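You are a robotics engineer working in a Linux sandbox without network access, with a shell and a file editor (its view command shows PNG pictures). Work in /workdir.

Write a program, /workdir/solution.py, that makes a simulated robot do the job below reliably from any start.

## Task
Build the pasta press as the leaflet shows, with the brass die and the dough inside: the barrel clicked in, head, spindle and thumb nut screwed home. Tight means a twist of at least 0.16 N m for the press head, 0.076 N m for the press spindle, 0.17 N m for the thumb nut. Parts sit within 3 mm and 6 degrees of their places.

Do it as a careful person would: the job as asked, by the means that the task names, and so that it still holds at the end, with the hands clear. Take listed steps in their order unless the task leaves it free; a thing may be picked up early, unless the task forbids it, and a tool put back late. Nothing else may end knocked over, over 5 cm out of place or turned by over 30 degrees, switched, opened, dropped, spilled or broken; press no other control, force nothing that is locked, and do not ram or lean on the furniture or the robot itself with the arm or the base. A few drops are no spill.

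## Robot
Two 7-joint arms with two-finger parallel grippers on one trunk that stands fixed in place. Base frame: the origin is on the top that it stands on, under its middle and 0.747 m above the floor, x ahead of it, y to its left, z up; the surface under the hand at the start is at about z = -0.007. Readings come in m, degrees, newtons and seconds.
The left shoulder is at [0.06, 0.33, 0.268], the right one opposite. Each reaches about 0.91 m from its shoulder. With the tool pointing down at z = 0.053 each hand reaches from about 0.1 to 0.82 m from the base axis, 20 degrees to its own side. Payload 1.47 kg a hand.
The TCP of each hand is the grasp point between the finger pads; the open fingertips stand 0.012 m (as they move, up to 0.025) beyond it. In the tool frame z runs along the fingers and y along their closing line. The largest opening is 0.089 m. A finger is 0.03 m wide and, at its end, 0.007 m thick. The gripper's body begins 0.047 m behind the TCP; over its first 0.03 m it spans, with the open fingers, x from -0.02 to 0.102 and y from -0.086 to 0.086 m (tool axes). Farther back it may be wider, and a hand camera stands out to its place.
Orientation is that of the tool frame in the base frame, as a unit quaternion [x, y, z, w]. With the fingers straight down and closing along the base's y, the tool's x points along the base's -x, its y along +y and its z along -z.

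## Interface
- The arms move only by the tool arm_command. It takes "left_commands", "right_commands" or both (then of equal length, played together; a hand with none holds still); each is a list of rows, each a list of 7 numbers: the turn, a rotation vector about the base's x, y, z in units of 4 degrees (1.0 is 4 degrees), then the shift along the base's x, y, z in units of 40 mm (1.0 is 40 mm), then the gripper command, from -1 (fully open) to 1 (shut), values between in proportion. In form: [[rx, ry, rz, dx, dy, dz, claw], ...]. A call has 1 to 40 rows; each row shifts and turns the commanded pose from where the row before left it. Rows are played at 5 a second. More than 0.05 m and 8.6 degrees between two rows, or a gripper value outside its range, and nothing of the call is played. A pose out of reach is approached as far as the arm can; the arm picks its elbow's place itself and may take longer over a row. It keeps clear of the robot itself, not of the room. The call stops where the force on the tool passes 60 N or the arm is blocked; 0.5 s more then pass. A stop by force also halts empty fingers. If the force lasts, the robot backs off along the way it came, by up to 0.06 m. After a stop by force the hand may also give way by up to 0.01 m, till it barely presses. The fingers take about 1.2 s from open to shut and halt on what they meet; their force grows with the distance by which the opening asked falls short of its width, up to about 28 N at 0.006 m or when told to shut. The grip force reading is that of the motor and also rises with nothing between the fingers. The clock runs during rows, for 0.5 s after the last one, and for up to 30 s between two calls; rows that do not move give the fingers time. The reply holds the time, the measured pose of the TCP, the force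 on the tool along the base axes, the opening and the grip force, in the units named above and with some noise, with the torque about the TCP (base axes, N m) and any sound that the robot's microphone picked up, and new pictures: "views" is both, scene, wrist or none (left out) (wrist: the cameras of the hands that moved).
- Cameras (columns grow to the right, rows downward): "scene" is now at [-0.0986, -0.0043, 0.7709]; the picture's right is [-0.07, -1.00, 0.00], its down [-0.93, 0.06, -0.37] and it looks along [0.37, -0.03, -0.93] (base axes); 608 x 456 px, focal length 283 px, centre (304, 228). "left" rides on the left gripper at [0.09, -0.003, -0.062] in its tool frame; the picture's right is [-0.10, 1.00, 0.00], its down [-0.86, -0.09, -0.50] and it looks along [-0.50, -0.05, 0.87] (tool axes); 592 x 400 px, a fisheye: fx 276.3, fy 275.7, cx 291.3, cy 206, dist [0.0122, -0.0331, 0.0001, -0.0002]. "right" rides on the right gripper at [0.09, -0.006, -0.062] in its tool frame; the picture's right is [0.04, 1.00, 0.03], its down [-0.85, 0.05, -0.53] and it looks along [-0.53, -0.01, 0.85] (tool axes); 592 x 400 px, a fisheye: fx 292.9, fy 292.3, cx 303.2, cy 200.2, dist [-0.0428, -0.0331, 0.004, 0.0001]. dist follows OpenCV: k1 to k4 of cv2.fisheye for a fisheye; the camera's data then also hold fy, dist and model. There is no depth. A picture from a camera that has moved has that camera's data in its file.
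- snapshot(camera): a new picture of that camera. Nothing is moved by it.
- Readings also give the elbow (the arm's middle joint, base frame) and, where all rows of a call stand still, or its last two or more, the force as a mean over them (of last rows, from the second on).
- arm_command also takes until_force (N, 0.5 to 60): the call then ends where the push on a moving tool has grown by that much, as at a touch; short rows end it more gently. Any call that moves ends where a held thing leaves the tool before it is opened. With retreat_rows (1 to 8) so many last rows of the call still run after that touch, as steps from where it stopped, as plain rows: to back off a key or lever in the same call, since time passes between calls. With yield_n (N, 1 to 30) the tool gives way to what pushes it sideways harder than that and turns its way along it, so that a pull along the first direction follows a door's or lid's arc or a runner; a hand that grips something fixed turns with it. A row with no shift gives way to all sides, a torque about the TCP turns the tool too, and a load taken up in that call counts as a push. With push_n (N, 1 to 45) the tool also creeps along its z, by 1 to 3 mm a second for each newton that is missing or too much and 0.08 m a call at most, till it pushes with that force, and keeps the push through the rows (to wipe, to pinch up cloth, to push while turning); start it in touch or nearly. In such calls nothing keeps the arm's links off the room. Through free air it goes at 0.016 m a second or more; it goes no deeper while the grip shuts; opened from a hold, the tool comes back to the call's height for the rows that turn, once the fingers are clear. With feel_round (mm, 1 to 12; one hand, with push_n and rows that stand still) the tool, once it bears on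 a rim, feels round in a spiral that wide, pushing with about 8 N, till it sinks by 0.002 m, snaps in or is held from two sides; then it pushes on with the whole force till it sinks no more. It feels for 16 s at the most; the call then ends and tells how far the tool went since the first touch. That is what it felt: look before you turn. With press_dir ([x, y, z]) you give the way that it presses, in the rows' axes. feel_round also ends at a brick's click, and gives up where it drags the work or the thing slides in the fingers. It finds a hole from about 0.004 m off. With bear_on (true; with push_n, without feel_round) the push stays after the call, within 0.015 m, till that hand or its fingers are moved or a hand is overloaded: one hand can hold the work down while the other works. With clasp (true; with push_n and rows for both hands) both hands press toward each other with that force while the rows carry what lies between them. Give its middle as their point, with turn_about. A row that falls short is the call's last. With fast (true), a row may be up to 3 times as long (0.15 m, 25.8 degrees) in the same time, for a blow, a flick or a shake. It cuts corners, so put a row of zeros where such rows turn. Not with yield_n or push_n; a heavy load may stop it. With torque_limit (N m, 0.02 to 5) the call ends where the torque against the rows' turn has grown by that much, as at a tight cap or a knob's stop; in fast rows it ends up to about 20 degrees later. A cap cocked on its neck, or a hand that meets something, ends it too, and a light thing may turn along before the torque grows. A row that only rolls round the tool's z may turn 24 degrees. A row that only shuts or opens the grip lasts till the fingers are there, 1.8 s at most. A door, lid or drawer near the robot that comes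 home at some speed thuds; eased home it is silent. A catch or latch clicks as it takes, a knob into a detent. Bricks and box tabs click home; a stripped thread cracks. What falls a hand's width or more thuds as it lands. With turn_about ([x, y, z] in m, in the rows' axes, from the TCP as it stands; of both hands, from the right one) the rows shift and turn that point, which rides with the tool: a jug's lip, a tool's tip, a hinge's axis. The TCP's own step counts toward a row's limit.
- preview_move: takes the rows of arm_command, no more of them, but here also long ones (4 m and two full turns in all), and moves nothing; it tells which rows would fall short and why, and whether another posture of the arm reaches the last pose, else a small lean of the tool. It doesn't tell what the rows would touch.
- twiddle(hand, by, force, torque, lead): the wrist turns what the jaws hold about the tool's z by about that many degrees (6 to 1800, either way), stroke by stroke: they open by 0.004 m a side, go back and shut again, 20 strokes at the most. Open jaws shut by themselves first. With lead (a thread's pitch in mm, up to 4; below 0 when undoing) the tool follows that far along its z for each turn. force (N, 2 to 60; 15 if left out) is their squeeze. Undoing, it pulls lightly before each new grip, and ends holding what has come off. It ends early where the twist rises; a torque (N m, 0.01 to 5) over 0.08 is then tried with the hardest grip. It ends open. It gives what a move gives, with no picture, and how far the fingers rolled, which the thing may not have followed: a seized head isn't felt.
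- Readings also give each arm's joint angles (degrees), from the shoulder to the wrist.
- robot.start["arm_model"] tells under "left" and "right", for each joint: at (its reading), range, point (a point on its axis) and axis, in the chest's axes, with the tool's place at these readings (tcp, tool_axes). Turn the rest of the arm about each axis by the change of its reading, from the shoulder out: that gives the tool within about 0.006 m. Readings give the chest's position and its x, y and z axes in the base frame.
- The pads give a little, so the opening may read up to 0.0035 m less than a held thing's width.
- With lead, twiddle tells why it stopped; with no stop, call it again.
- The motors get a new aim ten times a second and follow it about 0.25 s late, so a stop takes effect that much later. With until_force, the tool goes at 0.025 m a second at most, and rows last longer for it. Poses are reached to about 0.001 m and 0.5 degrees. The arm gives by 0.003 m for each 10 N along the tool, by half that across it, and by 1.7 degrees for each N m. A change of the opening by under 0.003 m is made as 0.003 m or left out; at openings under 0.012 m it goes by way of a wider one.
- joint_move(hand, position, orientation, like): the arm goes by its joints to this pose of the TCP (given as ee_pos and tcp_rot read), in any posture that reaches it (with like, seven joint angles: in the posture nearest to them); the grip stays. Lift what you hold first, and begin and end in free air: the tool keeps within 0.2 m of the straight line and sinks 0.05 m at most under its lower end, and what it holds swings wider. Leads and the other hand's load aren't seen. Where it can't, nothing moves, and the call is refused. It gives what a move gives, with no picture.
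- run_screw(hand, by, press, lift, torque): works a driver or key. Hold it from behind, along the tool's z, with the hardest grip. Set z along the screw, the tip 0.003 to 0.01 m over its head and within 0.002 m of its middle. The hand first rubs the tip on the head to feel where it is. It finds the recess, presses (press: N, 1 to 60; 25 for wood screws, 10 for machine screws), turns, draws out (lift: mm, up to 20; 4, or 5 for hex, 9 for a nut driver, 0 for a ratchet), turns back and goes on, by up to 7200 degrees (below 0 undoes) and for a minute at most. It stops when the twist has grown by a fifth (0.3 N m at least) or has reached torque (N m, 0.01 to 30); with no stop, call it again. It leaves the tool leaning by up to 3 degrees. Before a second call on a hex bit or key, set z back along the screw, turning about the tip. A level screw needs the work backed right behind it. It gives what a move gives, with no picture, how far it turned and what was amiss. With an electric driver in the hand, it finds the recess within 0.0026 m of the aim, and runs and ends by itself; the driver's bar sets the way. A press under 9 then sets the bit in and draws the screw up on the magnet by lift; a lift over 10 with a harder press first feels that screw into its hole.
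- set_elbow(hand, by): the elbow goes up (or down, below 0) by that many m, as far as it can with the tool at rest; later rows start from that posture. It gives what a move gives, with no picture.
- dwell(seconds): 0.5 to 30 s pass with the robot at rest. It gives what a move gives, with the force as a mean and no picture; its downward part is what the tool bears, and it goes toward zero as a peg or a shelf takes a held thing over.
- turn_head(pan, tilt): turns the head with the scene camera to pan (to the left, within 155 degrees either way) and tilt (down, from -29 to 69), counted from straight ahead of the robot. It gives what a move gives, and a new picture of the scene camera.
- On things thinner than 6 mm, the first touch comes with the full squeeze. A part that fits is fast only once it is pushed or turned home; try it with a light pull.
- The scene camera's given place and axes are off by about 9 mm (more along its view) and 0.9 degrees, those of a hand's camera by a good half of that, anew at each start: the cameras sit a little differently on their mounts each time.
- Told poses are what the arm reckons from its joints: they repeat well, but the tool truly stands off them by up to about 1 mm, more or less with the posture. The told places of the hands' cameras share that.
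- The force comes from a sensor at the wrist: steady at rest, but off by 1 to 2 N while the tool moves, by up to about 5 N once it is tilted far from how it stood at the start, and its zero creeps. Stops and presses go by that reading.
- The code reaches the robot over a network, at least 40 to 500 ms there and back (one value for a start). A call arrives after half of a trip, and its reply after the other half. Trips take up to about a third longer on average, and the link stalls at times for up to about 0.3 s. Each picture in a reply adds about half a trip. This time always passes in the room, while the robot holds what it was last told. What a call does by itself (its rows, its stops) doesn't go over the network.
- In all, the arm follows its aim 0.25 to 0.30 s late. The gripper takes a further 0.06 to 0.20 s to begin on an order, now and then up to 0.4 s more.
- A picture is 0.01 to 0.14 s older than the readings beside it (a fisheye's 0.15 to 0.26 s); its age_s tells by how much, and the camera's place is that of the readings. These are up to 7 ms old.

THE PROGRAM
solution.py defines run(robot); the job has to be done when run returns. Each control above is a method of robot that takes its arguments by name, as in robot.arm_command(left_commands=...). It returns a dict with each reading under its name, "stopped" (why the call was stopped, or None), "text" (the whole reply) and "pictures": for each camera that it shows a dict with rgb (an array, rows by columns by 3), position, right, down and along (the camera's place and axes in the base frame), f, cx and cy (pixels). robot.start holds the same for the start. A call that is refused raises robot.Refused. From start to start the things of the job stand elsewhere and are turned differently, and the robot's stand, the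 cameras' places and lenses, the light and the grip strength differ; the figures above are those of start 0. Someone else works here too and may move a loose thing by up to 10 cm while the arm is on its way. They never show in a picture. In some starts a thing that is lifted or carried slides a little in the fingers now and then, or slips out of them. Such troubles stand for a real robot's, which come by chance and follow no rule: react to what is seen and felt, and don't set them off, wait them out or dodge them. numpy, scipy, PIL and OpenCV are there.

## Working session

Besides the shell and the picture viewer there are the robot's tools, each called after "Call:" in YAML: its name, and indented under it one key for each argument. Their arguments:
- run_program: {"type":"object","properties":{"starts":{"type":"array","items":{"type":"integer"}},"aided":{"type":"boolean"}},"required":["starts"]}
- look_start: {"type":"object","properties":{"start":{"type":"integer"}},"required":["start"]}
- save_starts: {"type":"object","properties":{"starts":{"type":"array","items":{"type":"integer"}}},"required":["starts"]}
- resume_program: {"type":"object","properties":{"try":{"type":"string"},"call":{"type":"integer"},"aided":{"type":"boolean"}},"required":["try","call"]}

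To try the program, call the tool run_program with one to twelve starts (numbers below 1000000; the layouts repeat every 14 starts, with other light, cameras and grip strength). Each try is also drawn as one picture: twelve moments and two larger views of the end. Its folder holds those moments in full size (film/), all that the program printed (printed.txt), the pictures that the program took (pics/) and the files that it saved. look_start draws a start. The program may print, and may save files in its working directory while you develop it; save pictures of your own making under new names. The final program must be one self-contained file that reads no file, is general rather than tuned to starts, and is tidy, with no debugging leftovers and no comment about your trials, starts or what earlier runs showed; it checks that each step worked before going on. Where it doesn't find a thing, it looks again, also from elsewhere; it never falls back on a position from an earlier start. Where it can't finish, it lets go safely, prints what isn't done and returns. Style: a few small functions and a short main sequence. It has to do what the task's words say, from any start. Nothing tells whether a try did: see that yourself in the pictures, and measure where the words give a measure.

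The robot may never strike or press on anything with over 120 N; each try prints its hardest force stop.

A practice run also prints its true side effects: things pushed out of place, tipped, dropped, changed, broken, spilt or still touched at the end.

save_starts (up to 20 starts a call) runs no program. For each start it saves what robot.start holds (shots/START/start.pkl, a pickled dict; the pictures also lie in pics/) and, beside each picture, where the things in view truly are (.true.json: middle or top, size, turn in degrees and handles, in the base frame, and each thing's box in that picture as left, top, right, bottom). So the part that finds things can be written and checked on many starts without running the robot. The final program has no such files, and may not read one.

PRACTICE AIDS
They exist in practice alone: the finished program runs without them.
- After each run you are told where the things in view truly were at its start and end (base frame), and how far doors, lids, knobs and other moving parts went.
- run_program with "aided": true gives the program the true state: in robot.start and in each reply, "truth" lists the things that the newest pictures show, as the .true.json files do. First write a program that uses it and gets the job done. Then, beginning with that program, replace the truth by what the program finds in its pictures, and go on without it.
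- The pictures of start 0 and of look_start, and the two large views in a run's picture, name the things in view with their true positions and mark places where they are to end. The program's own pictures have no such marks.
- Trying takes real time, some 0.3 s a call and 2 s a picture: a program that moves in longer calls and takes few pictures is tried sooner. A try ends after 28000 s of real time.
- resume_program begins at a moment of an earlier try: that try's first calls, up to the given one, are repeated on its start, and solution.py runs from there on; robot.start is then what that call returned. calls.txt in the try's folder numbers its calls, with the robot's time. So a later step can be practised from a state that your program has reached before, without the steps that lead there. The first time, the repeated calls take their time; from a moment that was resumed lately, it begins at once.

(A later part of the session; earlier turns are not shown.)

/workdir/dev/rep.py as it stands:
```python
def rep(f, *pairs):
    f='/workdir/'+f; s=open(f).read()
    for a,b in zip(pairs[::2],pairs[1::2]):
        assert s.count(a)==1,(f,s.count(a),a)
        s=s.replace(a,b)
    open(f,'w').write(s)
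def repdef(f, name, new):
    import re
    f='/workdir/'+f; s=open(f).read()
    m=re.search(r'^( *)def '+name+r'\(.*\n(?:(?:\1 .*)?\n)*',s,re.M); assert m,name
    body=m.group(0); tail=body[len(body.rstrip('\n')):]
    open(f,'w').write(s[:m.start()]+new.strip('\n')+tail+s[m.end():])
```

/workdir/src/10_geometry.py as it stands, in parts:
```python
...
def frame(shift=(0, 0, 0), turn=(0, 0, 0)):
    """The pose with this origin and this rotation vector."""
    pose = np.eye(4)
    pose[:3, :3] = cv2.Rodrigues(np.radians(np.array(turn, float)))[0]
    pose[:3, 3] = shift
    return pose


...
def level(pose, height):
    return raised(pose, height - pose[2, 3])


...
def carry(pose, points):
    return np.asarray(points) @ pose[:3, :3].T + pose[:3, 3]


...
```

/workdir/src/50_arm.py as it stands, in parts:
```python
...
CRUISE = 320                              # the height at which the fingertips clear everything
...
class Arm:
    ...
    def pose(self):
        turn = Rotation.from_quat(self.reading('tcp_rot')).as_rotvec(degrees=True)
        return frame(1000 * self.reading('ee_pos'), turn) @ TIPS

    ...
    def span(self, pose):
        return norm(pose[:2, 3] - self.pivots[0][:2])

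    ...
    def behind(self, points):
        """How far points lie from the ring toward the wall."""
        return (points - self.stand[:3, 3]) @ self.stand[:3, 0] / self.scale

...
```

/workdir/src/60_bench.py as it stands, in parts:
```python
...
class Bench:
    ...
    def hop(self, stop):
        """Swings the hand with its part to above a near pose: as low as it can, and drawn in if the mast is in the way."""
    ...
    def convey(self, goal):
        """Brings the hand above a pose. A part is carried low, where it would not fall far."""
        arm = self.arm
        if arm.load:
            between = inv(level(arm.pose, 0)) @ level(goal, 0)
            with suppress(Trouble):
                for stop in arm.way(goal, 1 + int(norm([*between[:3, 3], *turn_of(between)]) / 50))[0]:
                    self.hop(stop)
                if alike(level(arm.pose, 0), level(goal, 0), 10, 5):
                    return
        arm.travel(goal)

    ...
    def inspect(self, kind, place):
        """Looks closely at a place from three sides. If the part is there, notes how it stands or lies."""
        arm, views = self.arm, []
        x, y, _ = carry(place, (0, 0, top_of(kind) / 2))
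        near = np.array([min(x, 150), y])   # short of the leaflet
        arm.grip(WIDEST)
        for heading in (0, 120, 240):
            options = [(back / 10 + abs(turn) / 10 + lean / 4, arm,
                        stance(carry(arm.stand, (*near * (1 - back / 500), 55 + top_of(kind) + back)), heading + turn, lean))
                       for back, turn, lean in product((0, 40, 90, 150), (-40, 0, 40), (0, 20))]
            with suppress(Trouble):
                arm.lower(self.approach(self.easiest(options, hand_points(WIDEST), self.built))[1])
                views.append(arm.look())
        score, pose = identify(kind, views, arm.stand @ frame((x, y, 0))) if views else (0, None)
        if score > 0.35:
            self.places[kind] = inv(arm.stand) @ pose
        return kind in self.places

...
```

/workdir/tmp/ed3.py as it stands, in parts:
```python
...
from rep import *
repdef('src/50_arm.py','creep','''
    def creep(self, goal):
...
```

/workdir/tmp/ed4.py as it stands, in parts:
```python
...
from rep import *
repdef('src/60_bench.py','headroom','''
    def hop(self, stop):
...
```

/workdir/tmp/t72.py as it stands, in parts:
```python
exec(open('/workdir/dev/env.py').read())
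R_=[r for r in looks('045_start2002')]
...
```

```bash
cd /workdir && cat src/20_models.py src/30_vision.py src/40_search.py; cat dev/hook.py dev/tail.py; cat dev/sm.sh dev/lg.sh dev/rep.py
```

```text
# ---------------------------------------------------------------- the press

@dataclass(eq=False)
class Kind:
    """A thing at its nominal size, as it stands upright on the bench."""
    name: str
    shape: list
    base: tuple = ()          # what it stands in
    red: tuple = (-1, 1)      # the range of red against green on its top
    yellow: tuple = (-1, 1)   # the range of green against blue there
    mottle: tuple = (0, 9)    # the range of the unevenness of the brightness there
    period: int = 0           # the turn after which it looks the same; 0 if it is round
    tilts: tuple = (0, 90)    # how it may lie after a fall
    width: float = 0          # between the fingers
    holds: tuple = ()         # x and z of the places for the fingertips, the best first
    heights: tuple = ()       # its height in the press at first touch, when entered, and at home


RING = Tube(33.7, 100.1, 124.8, 22.85)
COLUMN = Tube(13, 10, 120, 0, 58)
BOLTS = [Tube(4.9, 14.9, 15.1, 0, 20 + x, y) for x, y in product((-51.85, 51.85), repeat=2)]
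CASTING = [Box(-44, 84, 64, 0, 10), COLUMN, Box(30, 50, 9, 102, 120)]
LUGS = [Box(21, 30.4, 4.4, 35.5, 45.7), Box(-30.4, -21, 4.4, 35.5, 45.7)]
SQUARE = Box(-4.5, 4.5, 4.5, 79, 89.8)
HUB = [Box(-85.9, -64.1, 10.8, 0, 10.5), Box(-80.2, -69.8, 5.2, 10.5, 10.6)]
RIM = 167     # the height of the barrel's mouth
THROW = 75    # from the crank's hub to its knob

STAND = Kind('stand', [RING, *BOLTS, *CASTING], red=(0.3, 1), period=360)
BARREL = Kind('barrel', [Tube(21.1, 70, 85, 18.5), Tube(21.5, 0, 72.4), Tube(14.5, -0.1, 4), *LUGS],
              period=180, tilts=(0, 90, 180), width=43, holds=[(0, 59)], heights=(125, 83, 82))
DIE = Kind('brass die', [Tube(17.6, 0, 16, fillet=1)], yellow=(0.22, 1),
           width=36, holds=[(0, 8.5)], heights=(RIM, 162, 86))
SPARE = Kind('steel die', DIE.shape, yellow=(-1, 0.06), mottle=(0.05, 9))
DOUGH = Kind('dough', [Tube(17, 0, 33.7, fillet=4)], yellow=(0.13, 0.35), mottle=(0, 0.04),
             width=34, holds=[(0, 16)], heights=(RIM, 157, 102))
PISTON = Kind('piston', [Tube(18, 0, 19.7, fillet=1)], yellow=(-1, 0.06), mottle=(0, 0.02),
              width=36, holds=[(0, 11)], heights=(RIM, 161, 138))
HEAD = Kind('head', [Tube(26.5, 0, 21, 7.4), Tube(13, 21, 28, 7.4)],
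            tilts=(0, 90, 180), width=52, holds=[(0, 3), (0, 13)], heights=(RIM, 160, 153))
SPINDLE = Kind('spindle', [Tube(12.8, 64.6, 79, fillet=1), Tube(6.8, 6, 65, fillet=2), SQUARE, Tube(2.5, 89, 104)],
               base=[Box(-30, 30, 30, 0, 32)], period=90, tilts=(0, 84),
               width=26, holds=[(0, 56)], heights=(183, 174, 151))
CRANK = Kind('crank', [Tube(12, 9.4, 43.8, fillet=5), Tube(8.5, 4, 12), Box(-64, 5, 8.2, 0, 4.5), *HUB],
             period=360, width=21, holds=[(-THROW, 3), (-63, 3), (-45, 1), (0, 22)], heights=(255, 231, 231.5))
NUT = Kind('thumb nut', [Tube(12.6, 4, 15, 3.1), Tube(5.8, 0, 4, 3.1)],
           tilts=(0, 90, 180), width=25, holds=[(0, 4)], heights=(255, 249, 243))
PARTS = [BARREL, DIE, DOUGH, PISTON, HEAD, SPINDLE, CRANK, NUT]


def top_of(kind):
    return max(solid.top for solid in kind.shape)


# ---------------------------------------------------------------- seeing

HERE = np.zeros((1, 3))   # no shift


class View:
    """A picture, its lens, and the edges in it."""

    def __init__(self, picture, mount=np.eye(4)):
        self.lens = picture
        told = np.eye(4)
        told[:3, :3] = np.transpose([picture[axis] for axis in ('right', 'down', 'along')])
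        self.pose = frame(1000 * np.array(picture['position']), turn_of(told)) @ mount
        self.rgb = cv2.GaussianBlur(np.float32(picture['rgb']), None, 0.9)
        dy, dx = np.gradient(self.rgb, axis=(0, 1))
        energy = (dx * dx + dy * dy).sum(2)
        self.grain = np.sqrt(np.percentile(energy[self.rgb.max(2) > 25], 40)) + 0.3
        doubled = np.dstack([(dx * dx - dy * dy).sum(2), 2 * (dx * dy).sum(2)])
        self.grains = doubled / np.float32(energy + (2.5 * self.grain) ** 2)[..., None]

    def project(self, points):
        """Pixels (column + row * 1j) of points in the camera's own frame."""
        lens, side = self.lens, points[..., 0] + 1j * points[..., 1]
        angle = np.arctan2(abs(side), points[..., 2]).clip(0, 1.4)
        if 'dist' in lens:
            radius = angle * np.polyval([*lens['dist'][::-1], 1], angle ** 2)
        else:
            radius = np.tan(angle)
        side = side * radius / (abs(side) + 1e-9)
        return (lens['f'] * side.real + lens['cx'] - 0.5
                + 1j * (lens.get('fy', lens['f']) * side.imag + lens['cy'] - 0.5))

    def trace(self, local, shape, cover=()):
        """Visible edge points of a shape at a pose in the camera's frame, their pixels and normals."""
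        points, along = outline(shape, inv(local)[:3, 3], cover)
        pixels = self.project(carry(local, points))
        normals = 1j * (self.project(carry(local, points + along)) - pixels)
        return points, pixels, normals / (abs(normals) + 1e-9)


def sample(image, pixels):
    pixels = np.atleast_2d(pixels)
    return cv2.remap(image, np.float32(pixels.real), np.float32(pixels.imag), cv2.INTER_LINEAR)


def sized(scale):
    return np.diag([scale, scale, scale, 1])


def agreement(view, pixels, normals):
    """For each row of pixels: how well the picture's edges there lie across the normals."""
    grains = sample(view.grains, pixels).view(np.complex64)[..., 0]
    return (grains @ normals ** -2).real / len(normals)


def nearest_edges(view, pixels, normals, reach):
    """Where the picture has an edge near each pixel of an outline, and how far to trust it."""
    if reach > 4:
        shifts = lattice(reach, 1.5) @ (1, 1j, 0)
        pixels = pixels + shifts[agreement(view, pixels + shifts[:, None], normals).argmax()]
        reach = 3 + reach // 5
    steps = np.arange(-reach - 1, reach + 1.1, 0.5)
    colours = sample(view.rgb, pixels[:, None] + normals[:, None] * steps)
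    slope = norm(colours[:, 2:] - colours[:, :-2], axis=2)
    before, here, after, steps = slope[:, :-2], slope[:, 1:-1], slope[:, 2:], steps[2:-2]
    merit = ((here >= before) & (here > after)) * here ** 2 / (here ** 2 + (5 * view.grain) ** 2)
    best = np.arange(len(pixels)), (merit * np.exp(-(steps / reach) ** 2)).argmax(1)
    bend = np.minimum(before[best] - 2 * here[best] + after[best], -1e-6)
    offset = steps[best[1]] + (0.25 * (before[best] - after[best]) / bend).clip(-0.5, 0.5)
    return pixels + normals * offset, merit[best]


def fit(shape, pose, views, slack, reach=4, cover=()):
    """Draws a shape's outline onto the edges in the views.

    slack tells how far each number may change: the shape's shift and its turn about its origin,
    then perhaps its size and the shift and the turn of the camera on its mount.
    Gives the pose, the camera's correction and the share of the outline that lies on edges.
    """
    slack = np.r_[slack, np.zeros(13 - len(slack))]
    free = np.flatnonzero(slack)

    def unpack(numbers):
        x = np.zeros(13)
        x[free] = numbers * slack[free]
        moved = frame(pose[:3, 3] + x[:3], x[3:6]) @ frame(-pose[:3, 3]) @ pose
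        return moved @ sized(1 + x[6]), frame(x[7:10], x[10:])

    def misses(numbers):
        placed, mount = unpack(numbers)
        return np.concatenate([
            ((view.project(carry(inv(view.pose @ mount) @ placed, points)) - found) / normals).real
            for view, points, normals, found, _ in matches])

    numbers = np.zeros(len(free))
    for span in np.geomspace(reach, 1, 8):
        placed, mount = unpack(numbers)
        matches = []
        for view in views:
            local = inv(view.pose @ mount) @ placed
            points, pixels, normals = view.trace(local, shape, cover)
            width = max(2, round(span * view.lens['f'] / norm(local[:3, 3])))
            matches.append((view, points, normals, *nearest_edges(view, pixels, normals, width)))
        trust = np.concatenate([match[-1] for match in matches])
        miss, slopes = misses(numbers), slopes_of(misses, numbers)
        step = 0 * numbers
        for _ in range(5):
            weights = trust / (1 + (4 * (miss + slopes @ step) / width) ** 2)
            step = -np.linalg.solve(slopes.T * weights @ slopes + np.eye(len(free)),
                                    slopes.T @ (weights * miss) + numbers)
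        numbers = numbers + step
    return *unpack(numbers), np.mean(np.sqrt(trust) / (1 + (2 * misses(numbers) / width) ** 4))


def outside(value, limits):
    return abs(value - value.clip(*limits))


def contour(shape, pose, shifts, view):
    """How well a view shows the outline of a shape at each shift from the pose."""
    local = inv(view.pose) @ pose
    points, _, normals = view.trace(local, shape)
    moves = (shifts @ view.pose[:3, :3])[:, None]
    return agreement(view, view.project(np.float32(carry(local, points) + moves)), normals)


def likeness(kind, shape, pose, shifts, views):
    """How well the views show this shape, in the kind's colour, at each shift from the pose."""
    face = shape[0]
    spiral = np.exp(2.4j * np.arange(24)) * np.linspace(face.bore, face.radius, 40)[8:32]
    spots = np.c_[spiral.real, spiral.imag, np.full(24, face.top)]
    total, weight = np.zeros(len(shifts)), 1000 ** -2
    for view in views:
        local = inv(view.pose) @ pose
        moves = (shifts @ view.pose[:3, :3])[:, None]
        r, g, b = sample(view.rgb, view.project(carry(local, spots) + moves)).T + 10
        near = (r + g + b > 70).mean(0) / norm(local[:3, 3]) ** 2
        if near.any():
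            off = (outside((r - g) / (r + g), kind.red) + outside((g - b) / (g + b), kind.yellow)
                   + 3 * abs(pose[2, 2]) * outside(g.std(0) / g.mean(0), kind.mottle))
            total += near * contour(shape, pose, shifts, view) * np.exp(-(off / 0.1) ** 2).mean(0)
            weight += near
    return total / weight


def ranked(kind, shape, poses, shifts, views):
    """Each pose at its best shift, with its score; the best come first."""
    scores = [likeness(kind, shape, pose, shifts, views) for pose in poses]
    return best_first((score.max(), frame(shifts[score.argmax()]) @ pose) for score, pose in zip(scores, poses))


def best_first(entries):
    return sorted(entries, key=lambda entry: -entry[0])


def rests(kind, tilt):
    """The poses of a part that lies at a tilt, with its middle over the origin."""
    middle = top_of(kind) / 2
    pose = stance(lean=tilt) @ frame((0, 0, -middle))
    if tilt % 180:
        height = -points_of(kind.shape, pose @ stance(heading=90))[:, 2].min()
        return [stance((0, 0, height), heading) @ pose for heading in range(0, 360, 10)]
    return [raised(pose, middle)]


def search(kind, views, centre, reach, tilt=0):
    """The likeliest poses of a thing round a centre: first by its round core, then by all of it."""
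    core = [solid for solid in kind.shape if isinstance(solid, Tube) and not solid.x]
    tiles = [frame(shift) @ centre @ rest for shift, rest in product(lattice(reach, 60), rests(kind, tilt))]
    found = []
    for _, pose in ranked(kind, core, tiles, lattice(30, 3), views)[:4]:
        turns = [pose @ stance(heading=turn) for turn in range(0, kind.period or 1, 6)]
        found += ranked(kind, kind.shape if tilt else [*kind.shape, *kind.base], turns, lattice(7, 2), views)[:1]
    return best_first(found)


def identify(kind, views, centre):
    """How a part stands or lies near a centre, on the bench or on the stand's plate, and how well that fits."""
    found = []
    for tilt in kind.tilts:
        lying = bool(tilt % 180)
        levels = (0, -6) if kind.base and not tilt else (0, 10)
        turns = range(0, kind.period or 1, 18 if lying else 6)
        poses = [frame(shift + (0, 0, level)) @ centre @ rest @ stance(heading=turn)
                 for shift, level, rest, turn in product(lattice(16, 16), levels, rests(kind, tilt), turns)]
        for _, pose in ranked(kind, kind.shape, poses, lattice(8, 2), views)[:8]:
            pose, _, quality = fit(kind.shape, pose, views, (3, 3, 0.1, 5 * lying, 5 * lying, 5), 3)
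            found.append(((2 * quality + likeness(kind, kind.shape, pose, HERE, views)[0]) / 3, pose))
    return best_first(found)[0]


def changes(views, former, stand):
    """The places on the bench where the views differ most from those that were taken from there before."""
    grid, change = lattice(450, 5), np.zeros((180, 180))
    for pair in product(views, former):
        if alike(pair[0].pose, pair[1].pose, 10, 5):
            now, then = (sample(view.rgb, view.project(carry(inv(view.pose) @ raised(stand, 12), grid))) for view in pair)
            change = np.maximum(change, norm(np.log((now + 30) / (then + 30)), axis=2).reshape(change.shape))
    change = cv2.GaussianBlur(change.clip(0.15, 0.5), None, 2.5).ravel()
    for _ in range(50):
        place = grid[change.argmax()]
        change[norm(grid - place, axis=1) < 45] = 0
        yield stand @ frame(place)


import pickle, builtins, traceback, time as _time
np.set_printoptions(precision=1, suppress=True, linewidth=200)
LOG = []; TRUTH = {}; NCALL = [0]
def dbg(*a):
    with open('dbg.txt', 'a') as f: builtins.print(*a, file=f)
def fmt(p):
    z = p[:3, 2] / norm(p[:3, 2])
    return '(%.1f %.1f %.1f h%.1f t%.1f)' % (*p[:3, 3], bearing(p[:, 0]), np.degrees(np.arccos(np.clip(z[2], -1, 1))) * (1 if p[2, 0] <= 0 else -1))
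class Spy:
    def __init__(s, robot):
        s.r = robot; s.start = robot.start; s.Refused = robot.Refused; s.keep(dict(robot.start), 'start')
    def keep(s, r, tag):
        for t in r.get('truth', []): TRUTH[t['name']] = t
        if r.get('pictures'):
            r = dict(r); r['tag'] = tag; r['n'] = NCALL[0]; LOG.append(r)
    def __getattr__(s, name):
        def f(**kw):
            st = [x.name for x in traceback.extract_stack()[:-1]]
            tag = '/'.join([x for x in st[st.index('run') if 'run' in st else 0:] if x not in ('run', 'call', 'main', 'real_run', '<listcomp>', '<module>', 'g', 'f')][-3:])
            try: r = getattr(s.r, name)(**kw)
            except s.Refused as e:
                NCALL[0] += 1; dbg(NCALL[0], tag, 'REFUSED', e); raise
            NCALL[0] += 1
            h = kw.get('hand') or ('left' if 'left_commands' in kw else 'right' if 'right_commands' in kw else None)
            if name == 'preview_move':
                if not r['text'].startswith('every row'): dbg(NCALL[0], tag, 'PREVIEW', r['text'][:400].replace('\n', ' | '))
            elif h:
                extra = [l[:150] for l in r['text'].split('\n') if not l.startswith(('hardest', 'left_', 'right_', 'chest', 'head pan', 'time', h + ' joints allow', 'pictures'))]
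                P = frame(1000 * np.array(r[h + '_ee_pos']), Rotation.from_quat(r[h + '_tcp_rot']).as_rotvec(degrees=True)) @ TIPS
                dbg(NCALL[0], tag, h[0], 't%.0f' % r['time'], fmt(P), 'F', *r.get(h + '_mean force', r[h + '_ft_force']), 'w%.1f' % (1000 * r[h + '_gripper_width']), r[h + '_finger_force'],
                    'q', *['%d' % v for v in r[h + '_joint angles']], *(['like'] + ['%d' % v for v in kw['like']] if 'like' in kw and abs(np.array(kw['like']) - r[h + '_joint angles']).max() > 8 else []),
                    'L%d' % len(LOG) if r.get('pictures') else '', *extra)
            s.keep(r, tag)
            return r
        return f
def wrap_run(fn):
    def run(robot):
        t = _time.time()
        try: fn(Spy(robot))
        except Exception as e: dbg('CRASH', repr(e), *['%s:%d' % (x.name, x.lineno) for x in traceback.extract_tb(e.__traceback__) if x.name != 'g'])
        finally:
            dbg('real', round(_time.time() - t), 'cpu', round(_time.process_time()))
            pickle.dump(LOG, open('log.pkl', 'wb'))
    return run
TN={'barrel':'press barrel','dough':'pasta dough','piston':'press piston','head':'press head','spindle':'press spindle','crank':'press crank'}
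def tru(kind):
    t = {x['name']: x for x in LOG[-1].get('truth', [])}.get(TN.get(kind.name, kind.name))
    return t and 'TRUE %d %d z%d..%d yaw %d tilt %d' % (*np.round(np.array(t['centre'][:2]) * 1e3), *np.round(np.array(t['foot_top_z']) * 1e3), t['yaw'], t['tilt'])
def _wrap(name, after=None, before=None, owner=None):
    fn = getattr(owner, name) if owner else globals()[name]
    def g(*a, **k):
        if before: before(*a, **k)
        try: r = fn(*a, **k)
        except Trouble as e:
            if not getattr(e, 'told', 0): dbg('   TROUBLE in', name, e, 'call', NCALL[0], CUR and tru(CUR[-1])); e.told = 1
            raise
        if after: after(r, *a, **k)
        return r
    setattr(owner, name, g) if owner else globals().__setitem__(name, g)
CUR = []; OLD = [None]
def print(*a):
    builtins.print(*a); dbg('PRINT', *a, 'call', NCALL[0])
def _reg(r, arm, kind):
    LOG[-1].update(kind=kind.name, held=OLD[0]); d = arm.held @ inv(OLD[0])
    dbg('   held', kind.name, fmt(arm.pose @ arm.held), tru(kind), *(['SLID', (arm.held - OLD[0])[:3, 3], turn_of(d), 'call', NCALL[0]] if arm.held is not OLD[0] else []))
_wrap('install', before=lambda b, k, *a: (CUR.append(k), dbg('STEP', k.name, 'call', NCALL[0])), after=lambda r, b, k, *a: dbg('DONE', k.name, fmt(b.arm.stand @ b.built[k]), tru(k)))
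_wrap('look', owner=Arm, after=lambda r, arm: LOG[-1].update(hand=arm.pose, mount=arm.mount, stand=arm.stand, cur=CUR[-1].name if CUR else None))
_wrap('sight', before=lambda arm, k, p, v: OLD.__setitem__(0, p), after=lambda r, arm, k, p, v: (LOG[-1].update(guess=p, seen=r), dbg('   sight', k.name, fmt(r), tru(k), 'like %.2f' % contour(k.shape, r, np.zeros((1, 3)), v[-1])[0])))
_wrap('regard', before=lambda arm, k: OLD.__setitem__(0, arm.held), after=_reg)
_wrap('calibrate', owner=Bench, after=lambda r, b, arm: dbg('CAL', arm.side, fmt(arm.stand), 'S %.3f' % arm.scale))
_wrap('spot', owner=Bench, after=lambda r, b, v: dbg('SPOT', *['%s %d %d %.2f;' % (k.name, *(b.arm.stand @ b.places[k])[:2, 3], p) for k, p in r.items()]))
_wrap('probe', owner=Bench, after=lambda r, b, *a: dbg('PROBE', CUR and CUR[-1].name, '%.1f' % r))
_wrap('peer', owner=Bench, after=lambda r, b: dbg('PEER', CUR[-1].name, '%.2f' % b.yellow))
_wrap('holds_fast', after=lambda r, arm: dbg('PULL', CUR[-1].name, r))
_wrap('ranked', after=lambda r, k, *a: 'behold' in [x.name for x in traceback.extract_stack()] and dbg('BEHOLD', k.name, '%.2f' % r[0][0]))
_wrap('identify', after=lambda r, k, *a: dbg('IDENT', k.name, '%.2f' % r[0], fmt(r[1]), tru(k)))
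for _n in ('fetch', 'enter', 'free_hand'): _wrap(_n)
run = wrap_run(run)
_wrap('rub', owner=Arm, before=lambda arm, g, f: dbg('PRINT rub', CUR[-1].name, fmt(arm.pose), 'by', (g - arm.pose)[:2, 3], 'call', NCALL[0]))
# usage: sm.sh RUN  -> one block a start
for d in /workdir/runs/$1_*; do echo "== ${d##*_start} L$((${d##*_start}%14)) $(grep -c ^DONE $d/dbg.txt) done, $(tail -1 $d/dbg.txt) | probe $(grep ^PROBE $d/dbg.txt | grep -v '\[\]' | awk '{printf "%s ",$NF}')| peer $(grep ^PEER $d/dbg.txt | awk '{printf "%s ",$NF}')| $(grep ^BEHOLD $d/dbg.txt | awk '{printf "%s ",$NF}')| rubs $(grep -c 'enter/rest' $d/dbg.txt)"; grep -E "PRINT|CRASH|SLID|thud|crack|pop|leant|${2:-zzzz}" $d/dbg.txt | sed 's/ q [-0-9 ]*/ /' | cut -c1-${W:-170}; done
# usage: lg.sh RUN START FROM TO
awk -v a=$3 -v b=$4 '$1 ~ /^[0-9]+$/ {n=$1} n>=a && n<=b' /workdir/runs/$1_start$2/dbg.txt | sed -E "${Q:-s/ q [-0-9 ]*/ /}; s/stopped in row ([0-9]+) \([a-z]+ hand\): /STOP\1 /; s/the force on the tool changed by as much as was asked.*/force/; s/; the commanded pose.*//; s/the (left|right) tool went since the first touch:/went/; s/^([0-9]+) [a-z_]+\/([a-z_]+\/)/\1 \2/" | grep -vE "${X:-look/rest}" | cut -c1-${W:-200}
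def rep(f, *pairs):
    f='/workdir/'+f; s=open(f).read()
    for a,b in zip(pairs[::2],pairs[1::2]):
        assert s.count(a)==1,(f,s.count(a),a)
        s=s.replace(a,b)
    open(f,'w').write(s)
def repdef(f, name, new):
    import re
    f='/workdir/'+f; s=open(f).read()
    m=re.search(r'^( *)def '+name+r'\(.*\n(?:(?:\1 .*)?\n)*',s,re.M); assert m,name
    body=m.group(0); tail=body[len(body.rstrip('\n')):]
    open(f,'w').write(s[:m.start()]+new.strip('\n')+tail+s[m.end():])
```

```bash
cd /workdir && cat > /tmp/ed1.py <<'EOF'
import sys; sys.path.insert(0,'/workdir/dev')
from rep import *
repdef('src/50_arm.py','aloft','''
    def reined(self, pose, limit):
        """A pose drawn in till it lies no farther behind the ring than a limit."""
        return frame(min(0, limit - self.behind(pose[:3, 3])) * self.stand[:3, 0]) @ pose

    def aloft(self, pose):
        """The nearest pose where the hand can turn freely."""
        return self.reined(level(pose, CRUISE), 200)
''')
rep('src/60_bench.py',
'''                    self.hop(stop)
''','''                    self.hop(arm.reined(stop, max(arm.behind(goal[:3, 3]), 60)))
''',
'''        arm, views = self.arm, []
        x, y, _ = carry(place''','''        arm, views = min(self.arms, key=lambda arm: arm.span(arm.stand @ place)), []
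        x, y, _ = carry(place''')
rep('src/40_search.py','for _ in range(50):','for _ in range(80):')
EOF
python3 /tmp/ed1.py && sh build.sh && cat tmp/mcn.py | head -60 && cat tmp/mcs.py && cat tmp/mc.py
```

```text
exec(open('/workdir/tmp/mc.py').read().split("if __name__")[0])
land=lambda b,k,home,rng:(0,home)
if __name__=='__main__': pmap(one,eval(sys.argv[1]))
import sys,collections
C=collections.defaultdict(collections.Counter)
for l in open(sys.argv[1]):
    p=l.strip().split('|')
    if len(p)<7: print(l[:150].rstrip()); continue
    C[p[2],p[3]][p[5].split()[-1]]+=1
for k in sorted(C): print(*k,dict(C[k]),end='; ')
print('\nTOTAL',sum(C.values(),collections.Counter()))
exec(open('/workdir/tmp/t13.py').read().split('def one')[0])
from functools import lru_cache
_hp=hand_points; hand_points=lambda o: _hpc(round(o))
_hpc=lru_cache(None)(lambda o:_hp(o))
_pts=lru_cache(None)(lambda k:points_of(k.shape))
_dist=distance
def fastgap(self,arm,goal,skin,built):
    P=np.float32(carry(goal,skin)); best=99
    for pose,shape in self.obstacles(arm,goal,built):
        I=np.float32(inv(pose))
        if len(P)>200 and _dist(shape,carry(I,P[::23])).min()>min(best,40)+45: continue
        best=min(best,_dist(shape,carry(I,P)).min())
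    return best
Bench.gap=fastgap
TILT={BARREL:[90]*6+[0],DIE:[0]*6+[90],DOUGH:[0,90,90],PISTON:[0]*4+[90],HEAD:[0,0,180,180,90],SPINDLE:[84],CRANK:[0,90],NUT:[0,0,180,180,90]}
def land(b,k,home,rng):
    arm=b.arms[0]; st=arm.stand; far=st@frame((150,0,0))
    def g(p): return b.gap(arm,far,carry(inv(far)@st@p,_pts(k)),b.built)
    tilt=rng.choice(TILT[k]); R_=rests(k,tilt)
    while True:
        d=norm(home[:2,3]); xy=home[:2,3]*rng.uniform(min(60,d),d)/d+rng.normal(0,40,2)
        p=stance((*xy,0),rng.uniform(0,360))@R_[0]
        if tilt in(84,90): p=p@stance(heading=rng.choice([90,-90])+(rng.uniform(-40,40) if k is BARREL else 0))
        if g(p)>0: break
    if tilt==90 and k in(BARREL,DOUGH,DIE,PISTON):
        u=np.cross(p[:3,2],(0,0,rng.choice([-1,1])))
        for _ in range(int(rng.uniform(0,70 if k is not BARREL else 25))):
            if g(frame(2*u)@p)<0 or p[0,3]<-170: break
            p=frame(2*u)@p
    return tilt,p
def setup(li,ki,seed):
    b=mk(SURV[1+li]); b.barred=[]; st=b.arm.stand; rng=np.random.default_rng([li,ki,seed])
    for k in PARTS[:ki]:
        b.places.pop(k); s=b.seats(b.arms[0],k); b.built[k]=raised(inv(st)@s[rng.integers(len(s))],k.heights[2]-k.heights[1])
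    k=PARTS[ki]; return b,k,*land(b,k,b.places.pop(k),rng)
def put(arm,q):
    T=arm.forward(q)[0]@inv(TIPS); arm.reply=dict(arm.reply); s=arm.side
    arm.reply.update({s+'_joint angles':q,s+'_ee_pos':T[:3,3]/1000,s+'_tcp_rot':Rotation.from_matrix(T[:3,:3]).as_quat()})
Arm.swing=put; Arm.move=lambda arm,g,pace=0: put(arm,arm.solve(g))
def ferry(b,arm,k,g,goal,story):
    b.arm=arm; arm.load=k; g=backed(g,-POISE); put(arm,arm.solve(raised(backed(g,30),5)))
    Arm.travel=lambda a,g: story.append('HIGH'); b.convey(goal); arm.load=None
def one(a):
    b,k,tilt,p=setup(*a); t=time.time(); p0=p; story=[]; st=b.arm.stand
    for it in range(6):
        if len(k.shape)==1 and p[2,2]<.5 and not any(b.grasps(k,p)): p=p@frame((0,0,top_of(k)),(180,0,0))
        o=next(chain(b.grasps(k,p),b.grasps(k,p,3)),None)
        if o is None:
            sk=hand_points(k.width/2*(abs(p[2,2])<.5)); n=0
            for s in b.ways_out(k,p):
                n+=1; o=next(b.perches(k,p,s,sk),None)
                if o: break
            if o is None: story.append('NOPERCH' if n else 'NOWAY'); break
            p=inv(st)@s@st@p; story.append('s%d/%d'%(norm(s[:3,3]),round(-np.degrees(np.arcsin(o[1][2,0]))))); continue
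        arm,g=o; arm.held=inv(backed(g,-POISE))@arm.stand@p; story.append('g%d'%round(-np.degrees(np.arcsin(g[2,0]))))
        arm.reply=dict(arm.reply); arm.reply[arm.side+'_gripper_width']=k.width*arm.scale/1000
        if not regrips(k,arm.held) and any(b.entries(arm,k,arm.held)): ferry(b,arm,k,g,next(b.entries(arm,k,arm.held))[1],story); story.append('ok'); break
        o=next(b.berths(arm,k),None)
        if o is None: story.append('NOBERTH'); break
        ferry(b,arm,k,g,o[1],story); p=inv(arm.stand)@o[1]@arm.held; story.append('b%d'%round(np.degrees(np.arccos(np.clip(p[2,2],-1,1)))))
    r=(a,int(SURV[1+a[0]].split('start')[1])%14,k.name,int(tilt),carry(p0,(0,0,top_of(k)/2))[:2].round().astype(int).tolist(),' '.join(story),round(time.time()-t))
    print(*r,sep='|',flush=True); return r
if __name__=='__main__':
    jobs=eval(sys.argv[1]); pmap(one,jobs)
```

```bash
cd /workdir && export OMP_NUM_THREADS=1 && timeout 560 python3 tmp/mcn.py "[(l,k,0) for l in range(14) for k in range(8)]" > tmp/mcn_out.txt 2>&1; python3 tmp/mcs.py tmp/mcn_out.txt; grep -c HIGH tmp/mcn_out.txt; grep HIGH tmp/mcn_out.txt | head -20
```

```text
barrel 0 {'ok': 14}; brass die 0 {'ok': 14}; crank 0 {'ok': 14}; dough 0 {'ok': 14}; head 0 {'ok': 14}; piston 0 {'ok': 14}; spindle 0 {'ok': 14}; thumb nut 0 {'ok': 14}; 
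TOTAL Counter({'ok': 112})
1
(0, 1, 0)|6|brass die|0|[-127, 239]|g8 HIGH ok|5
```

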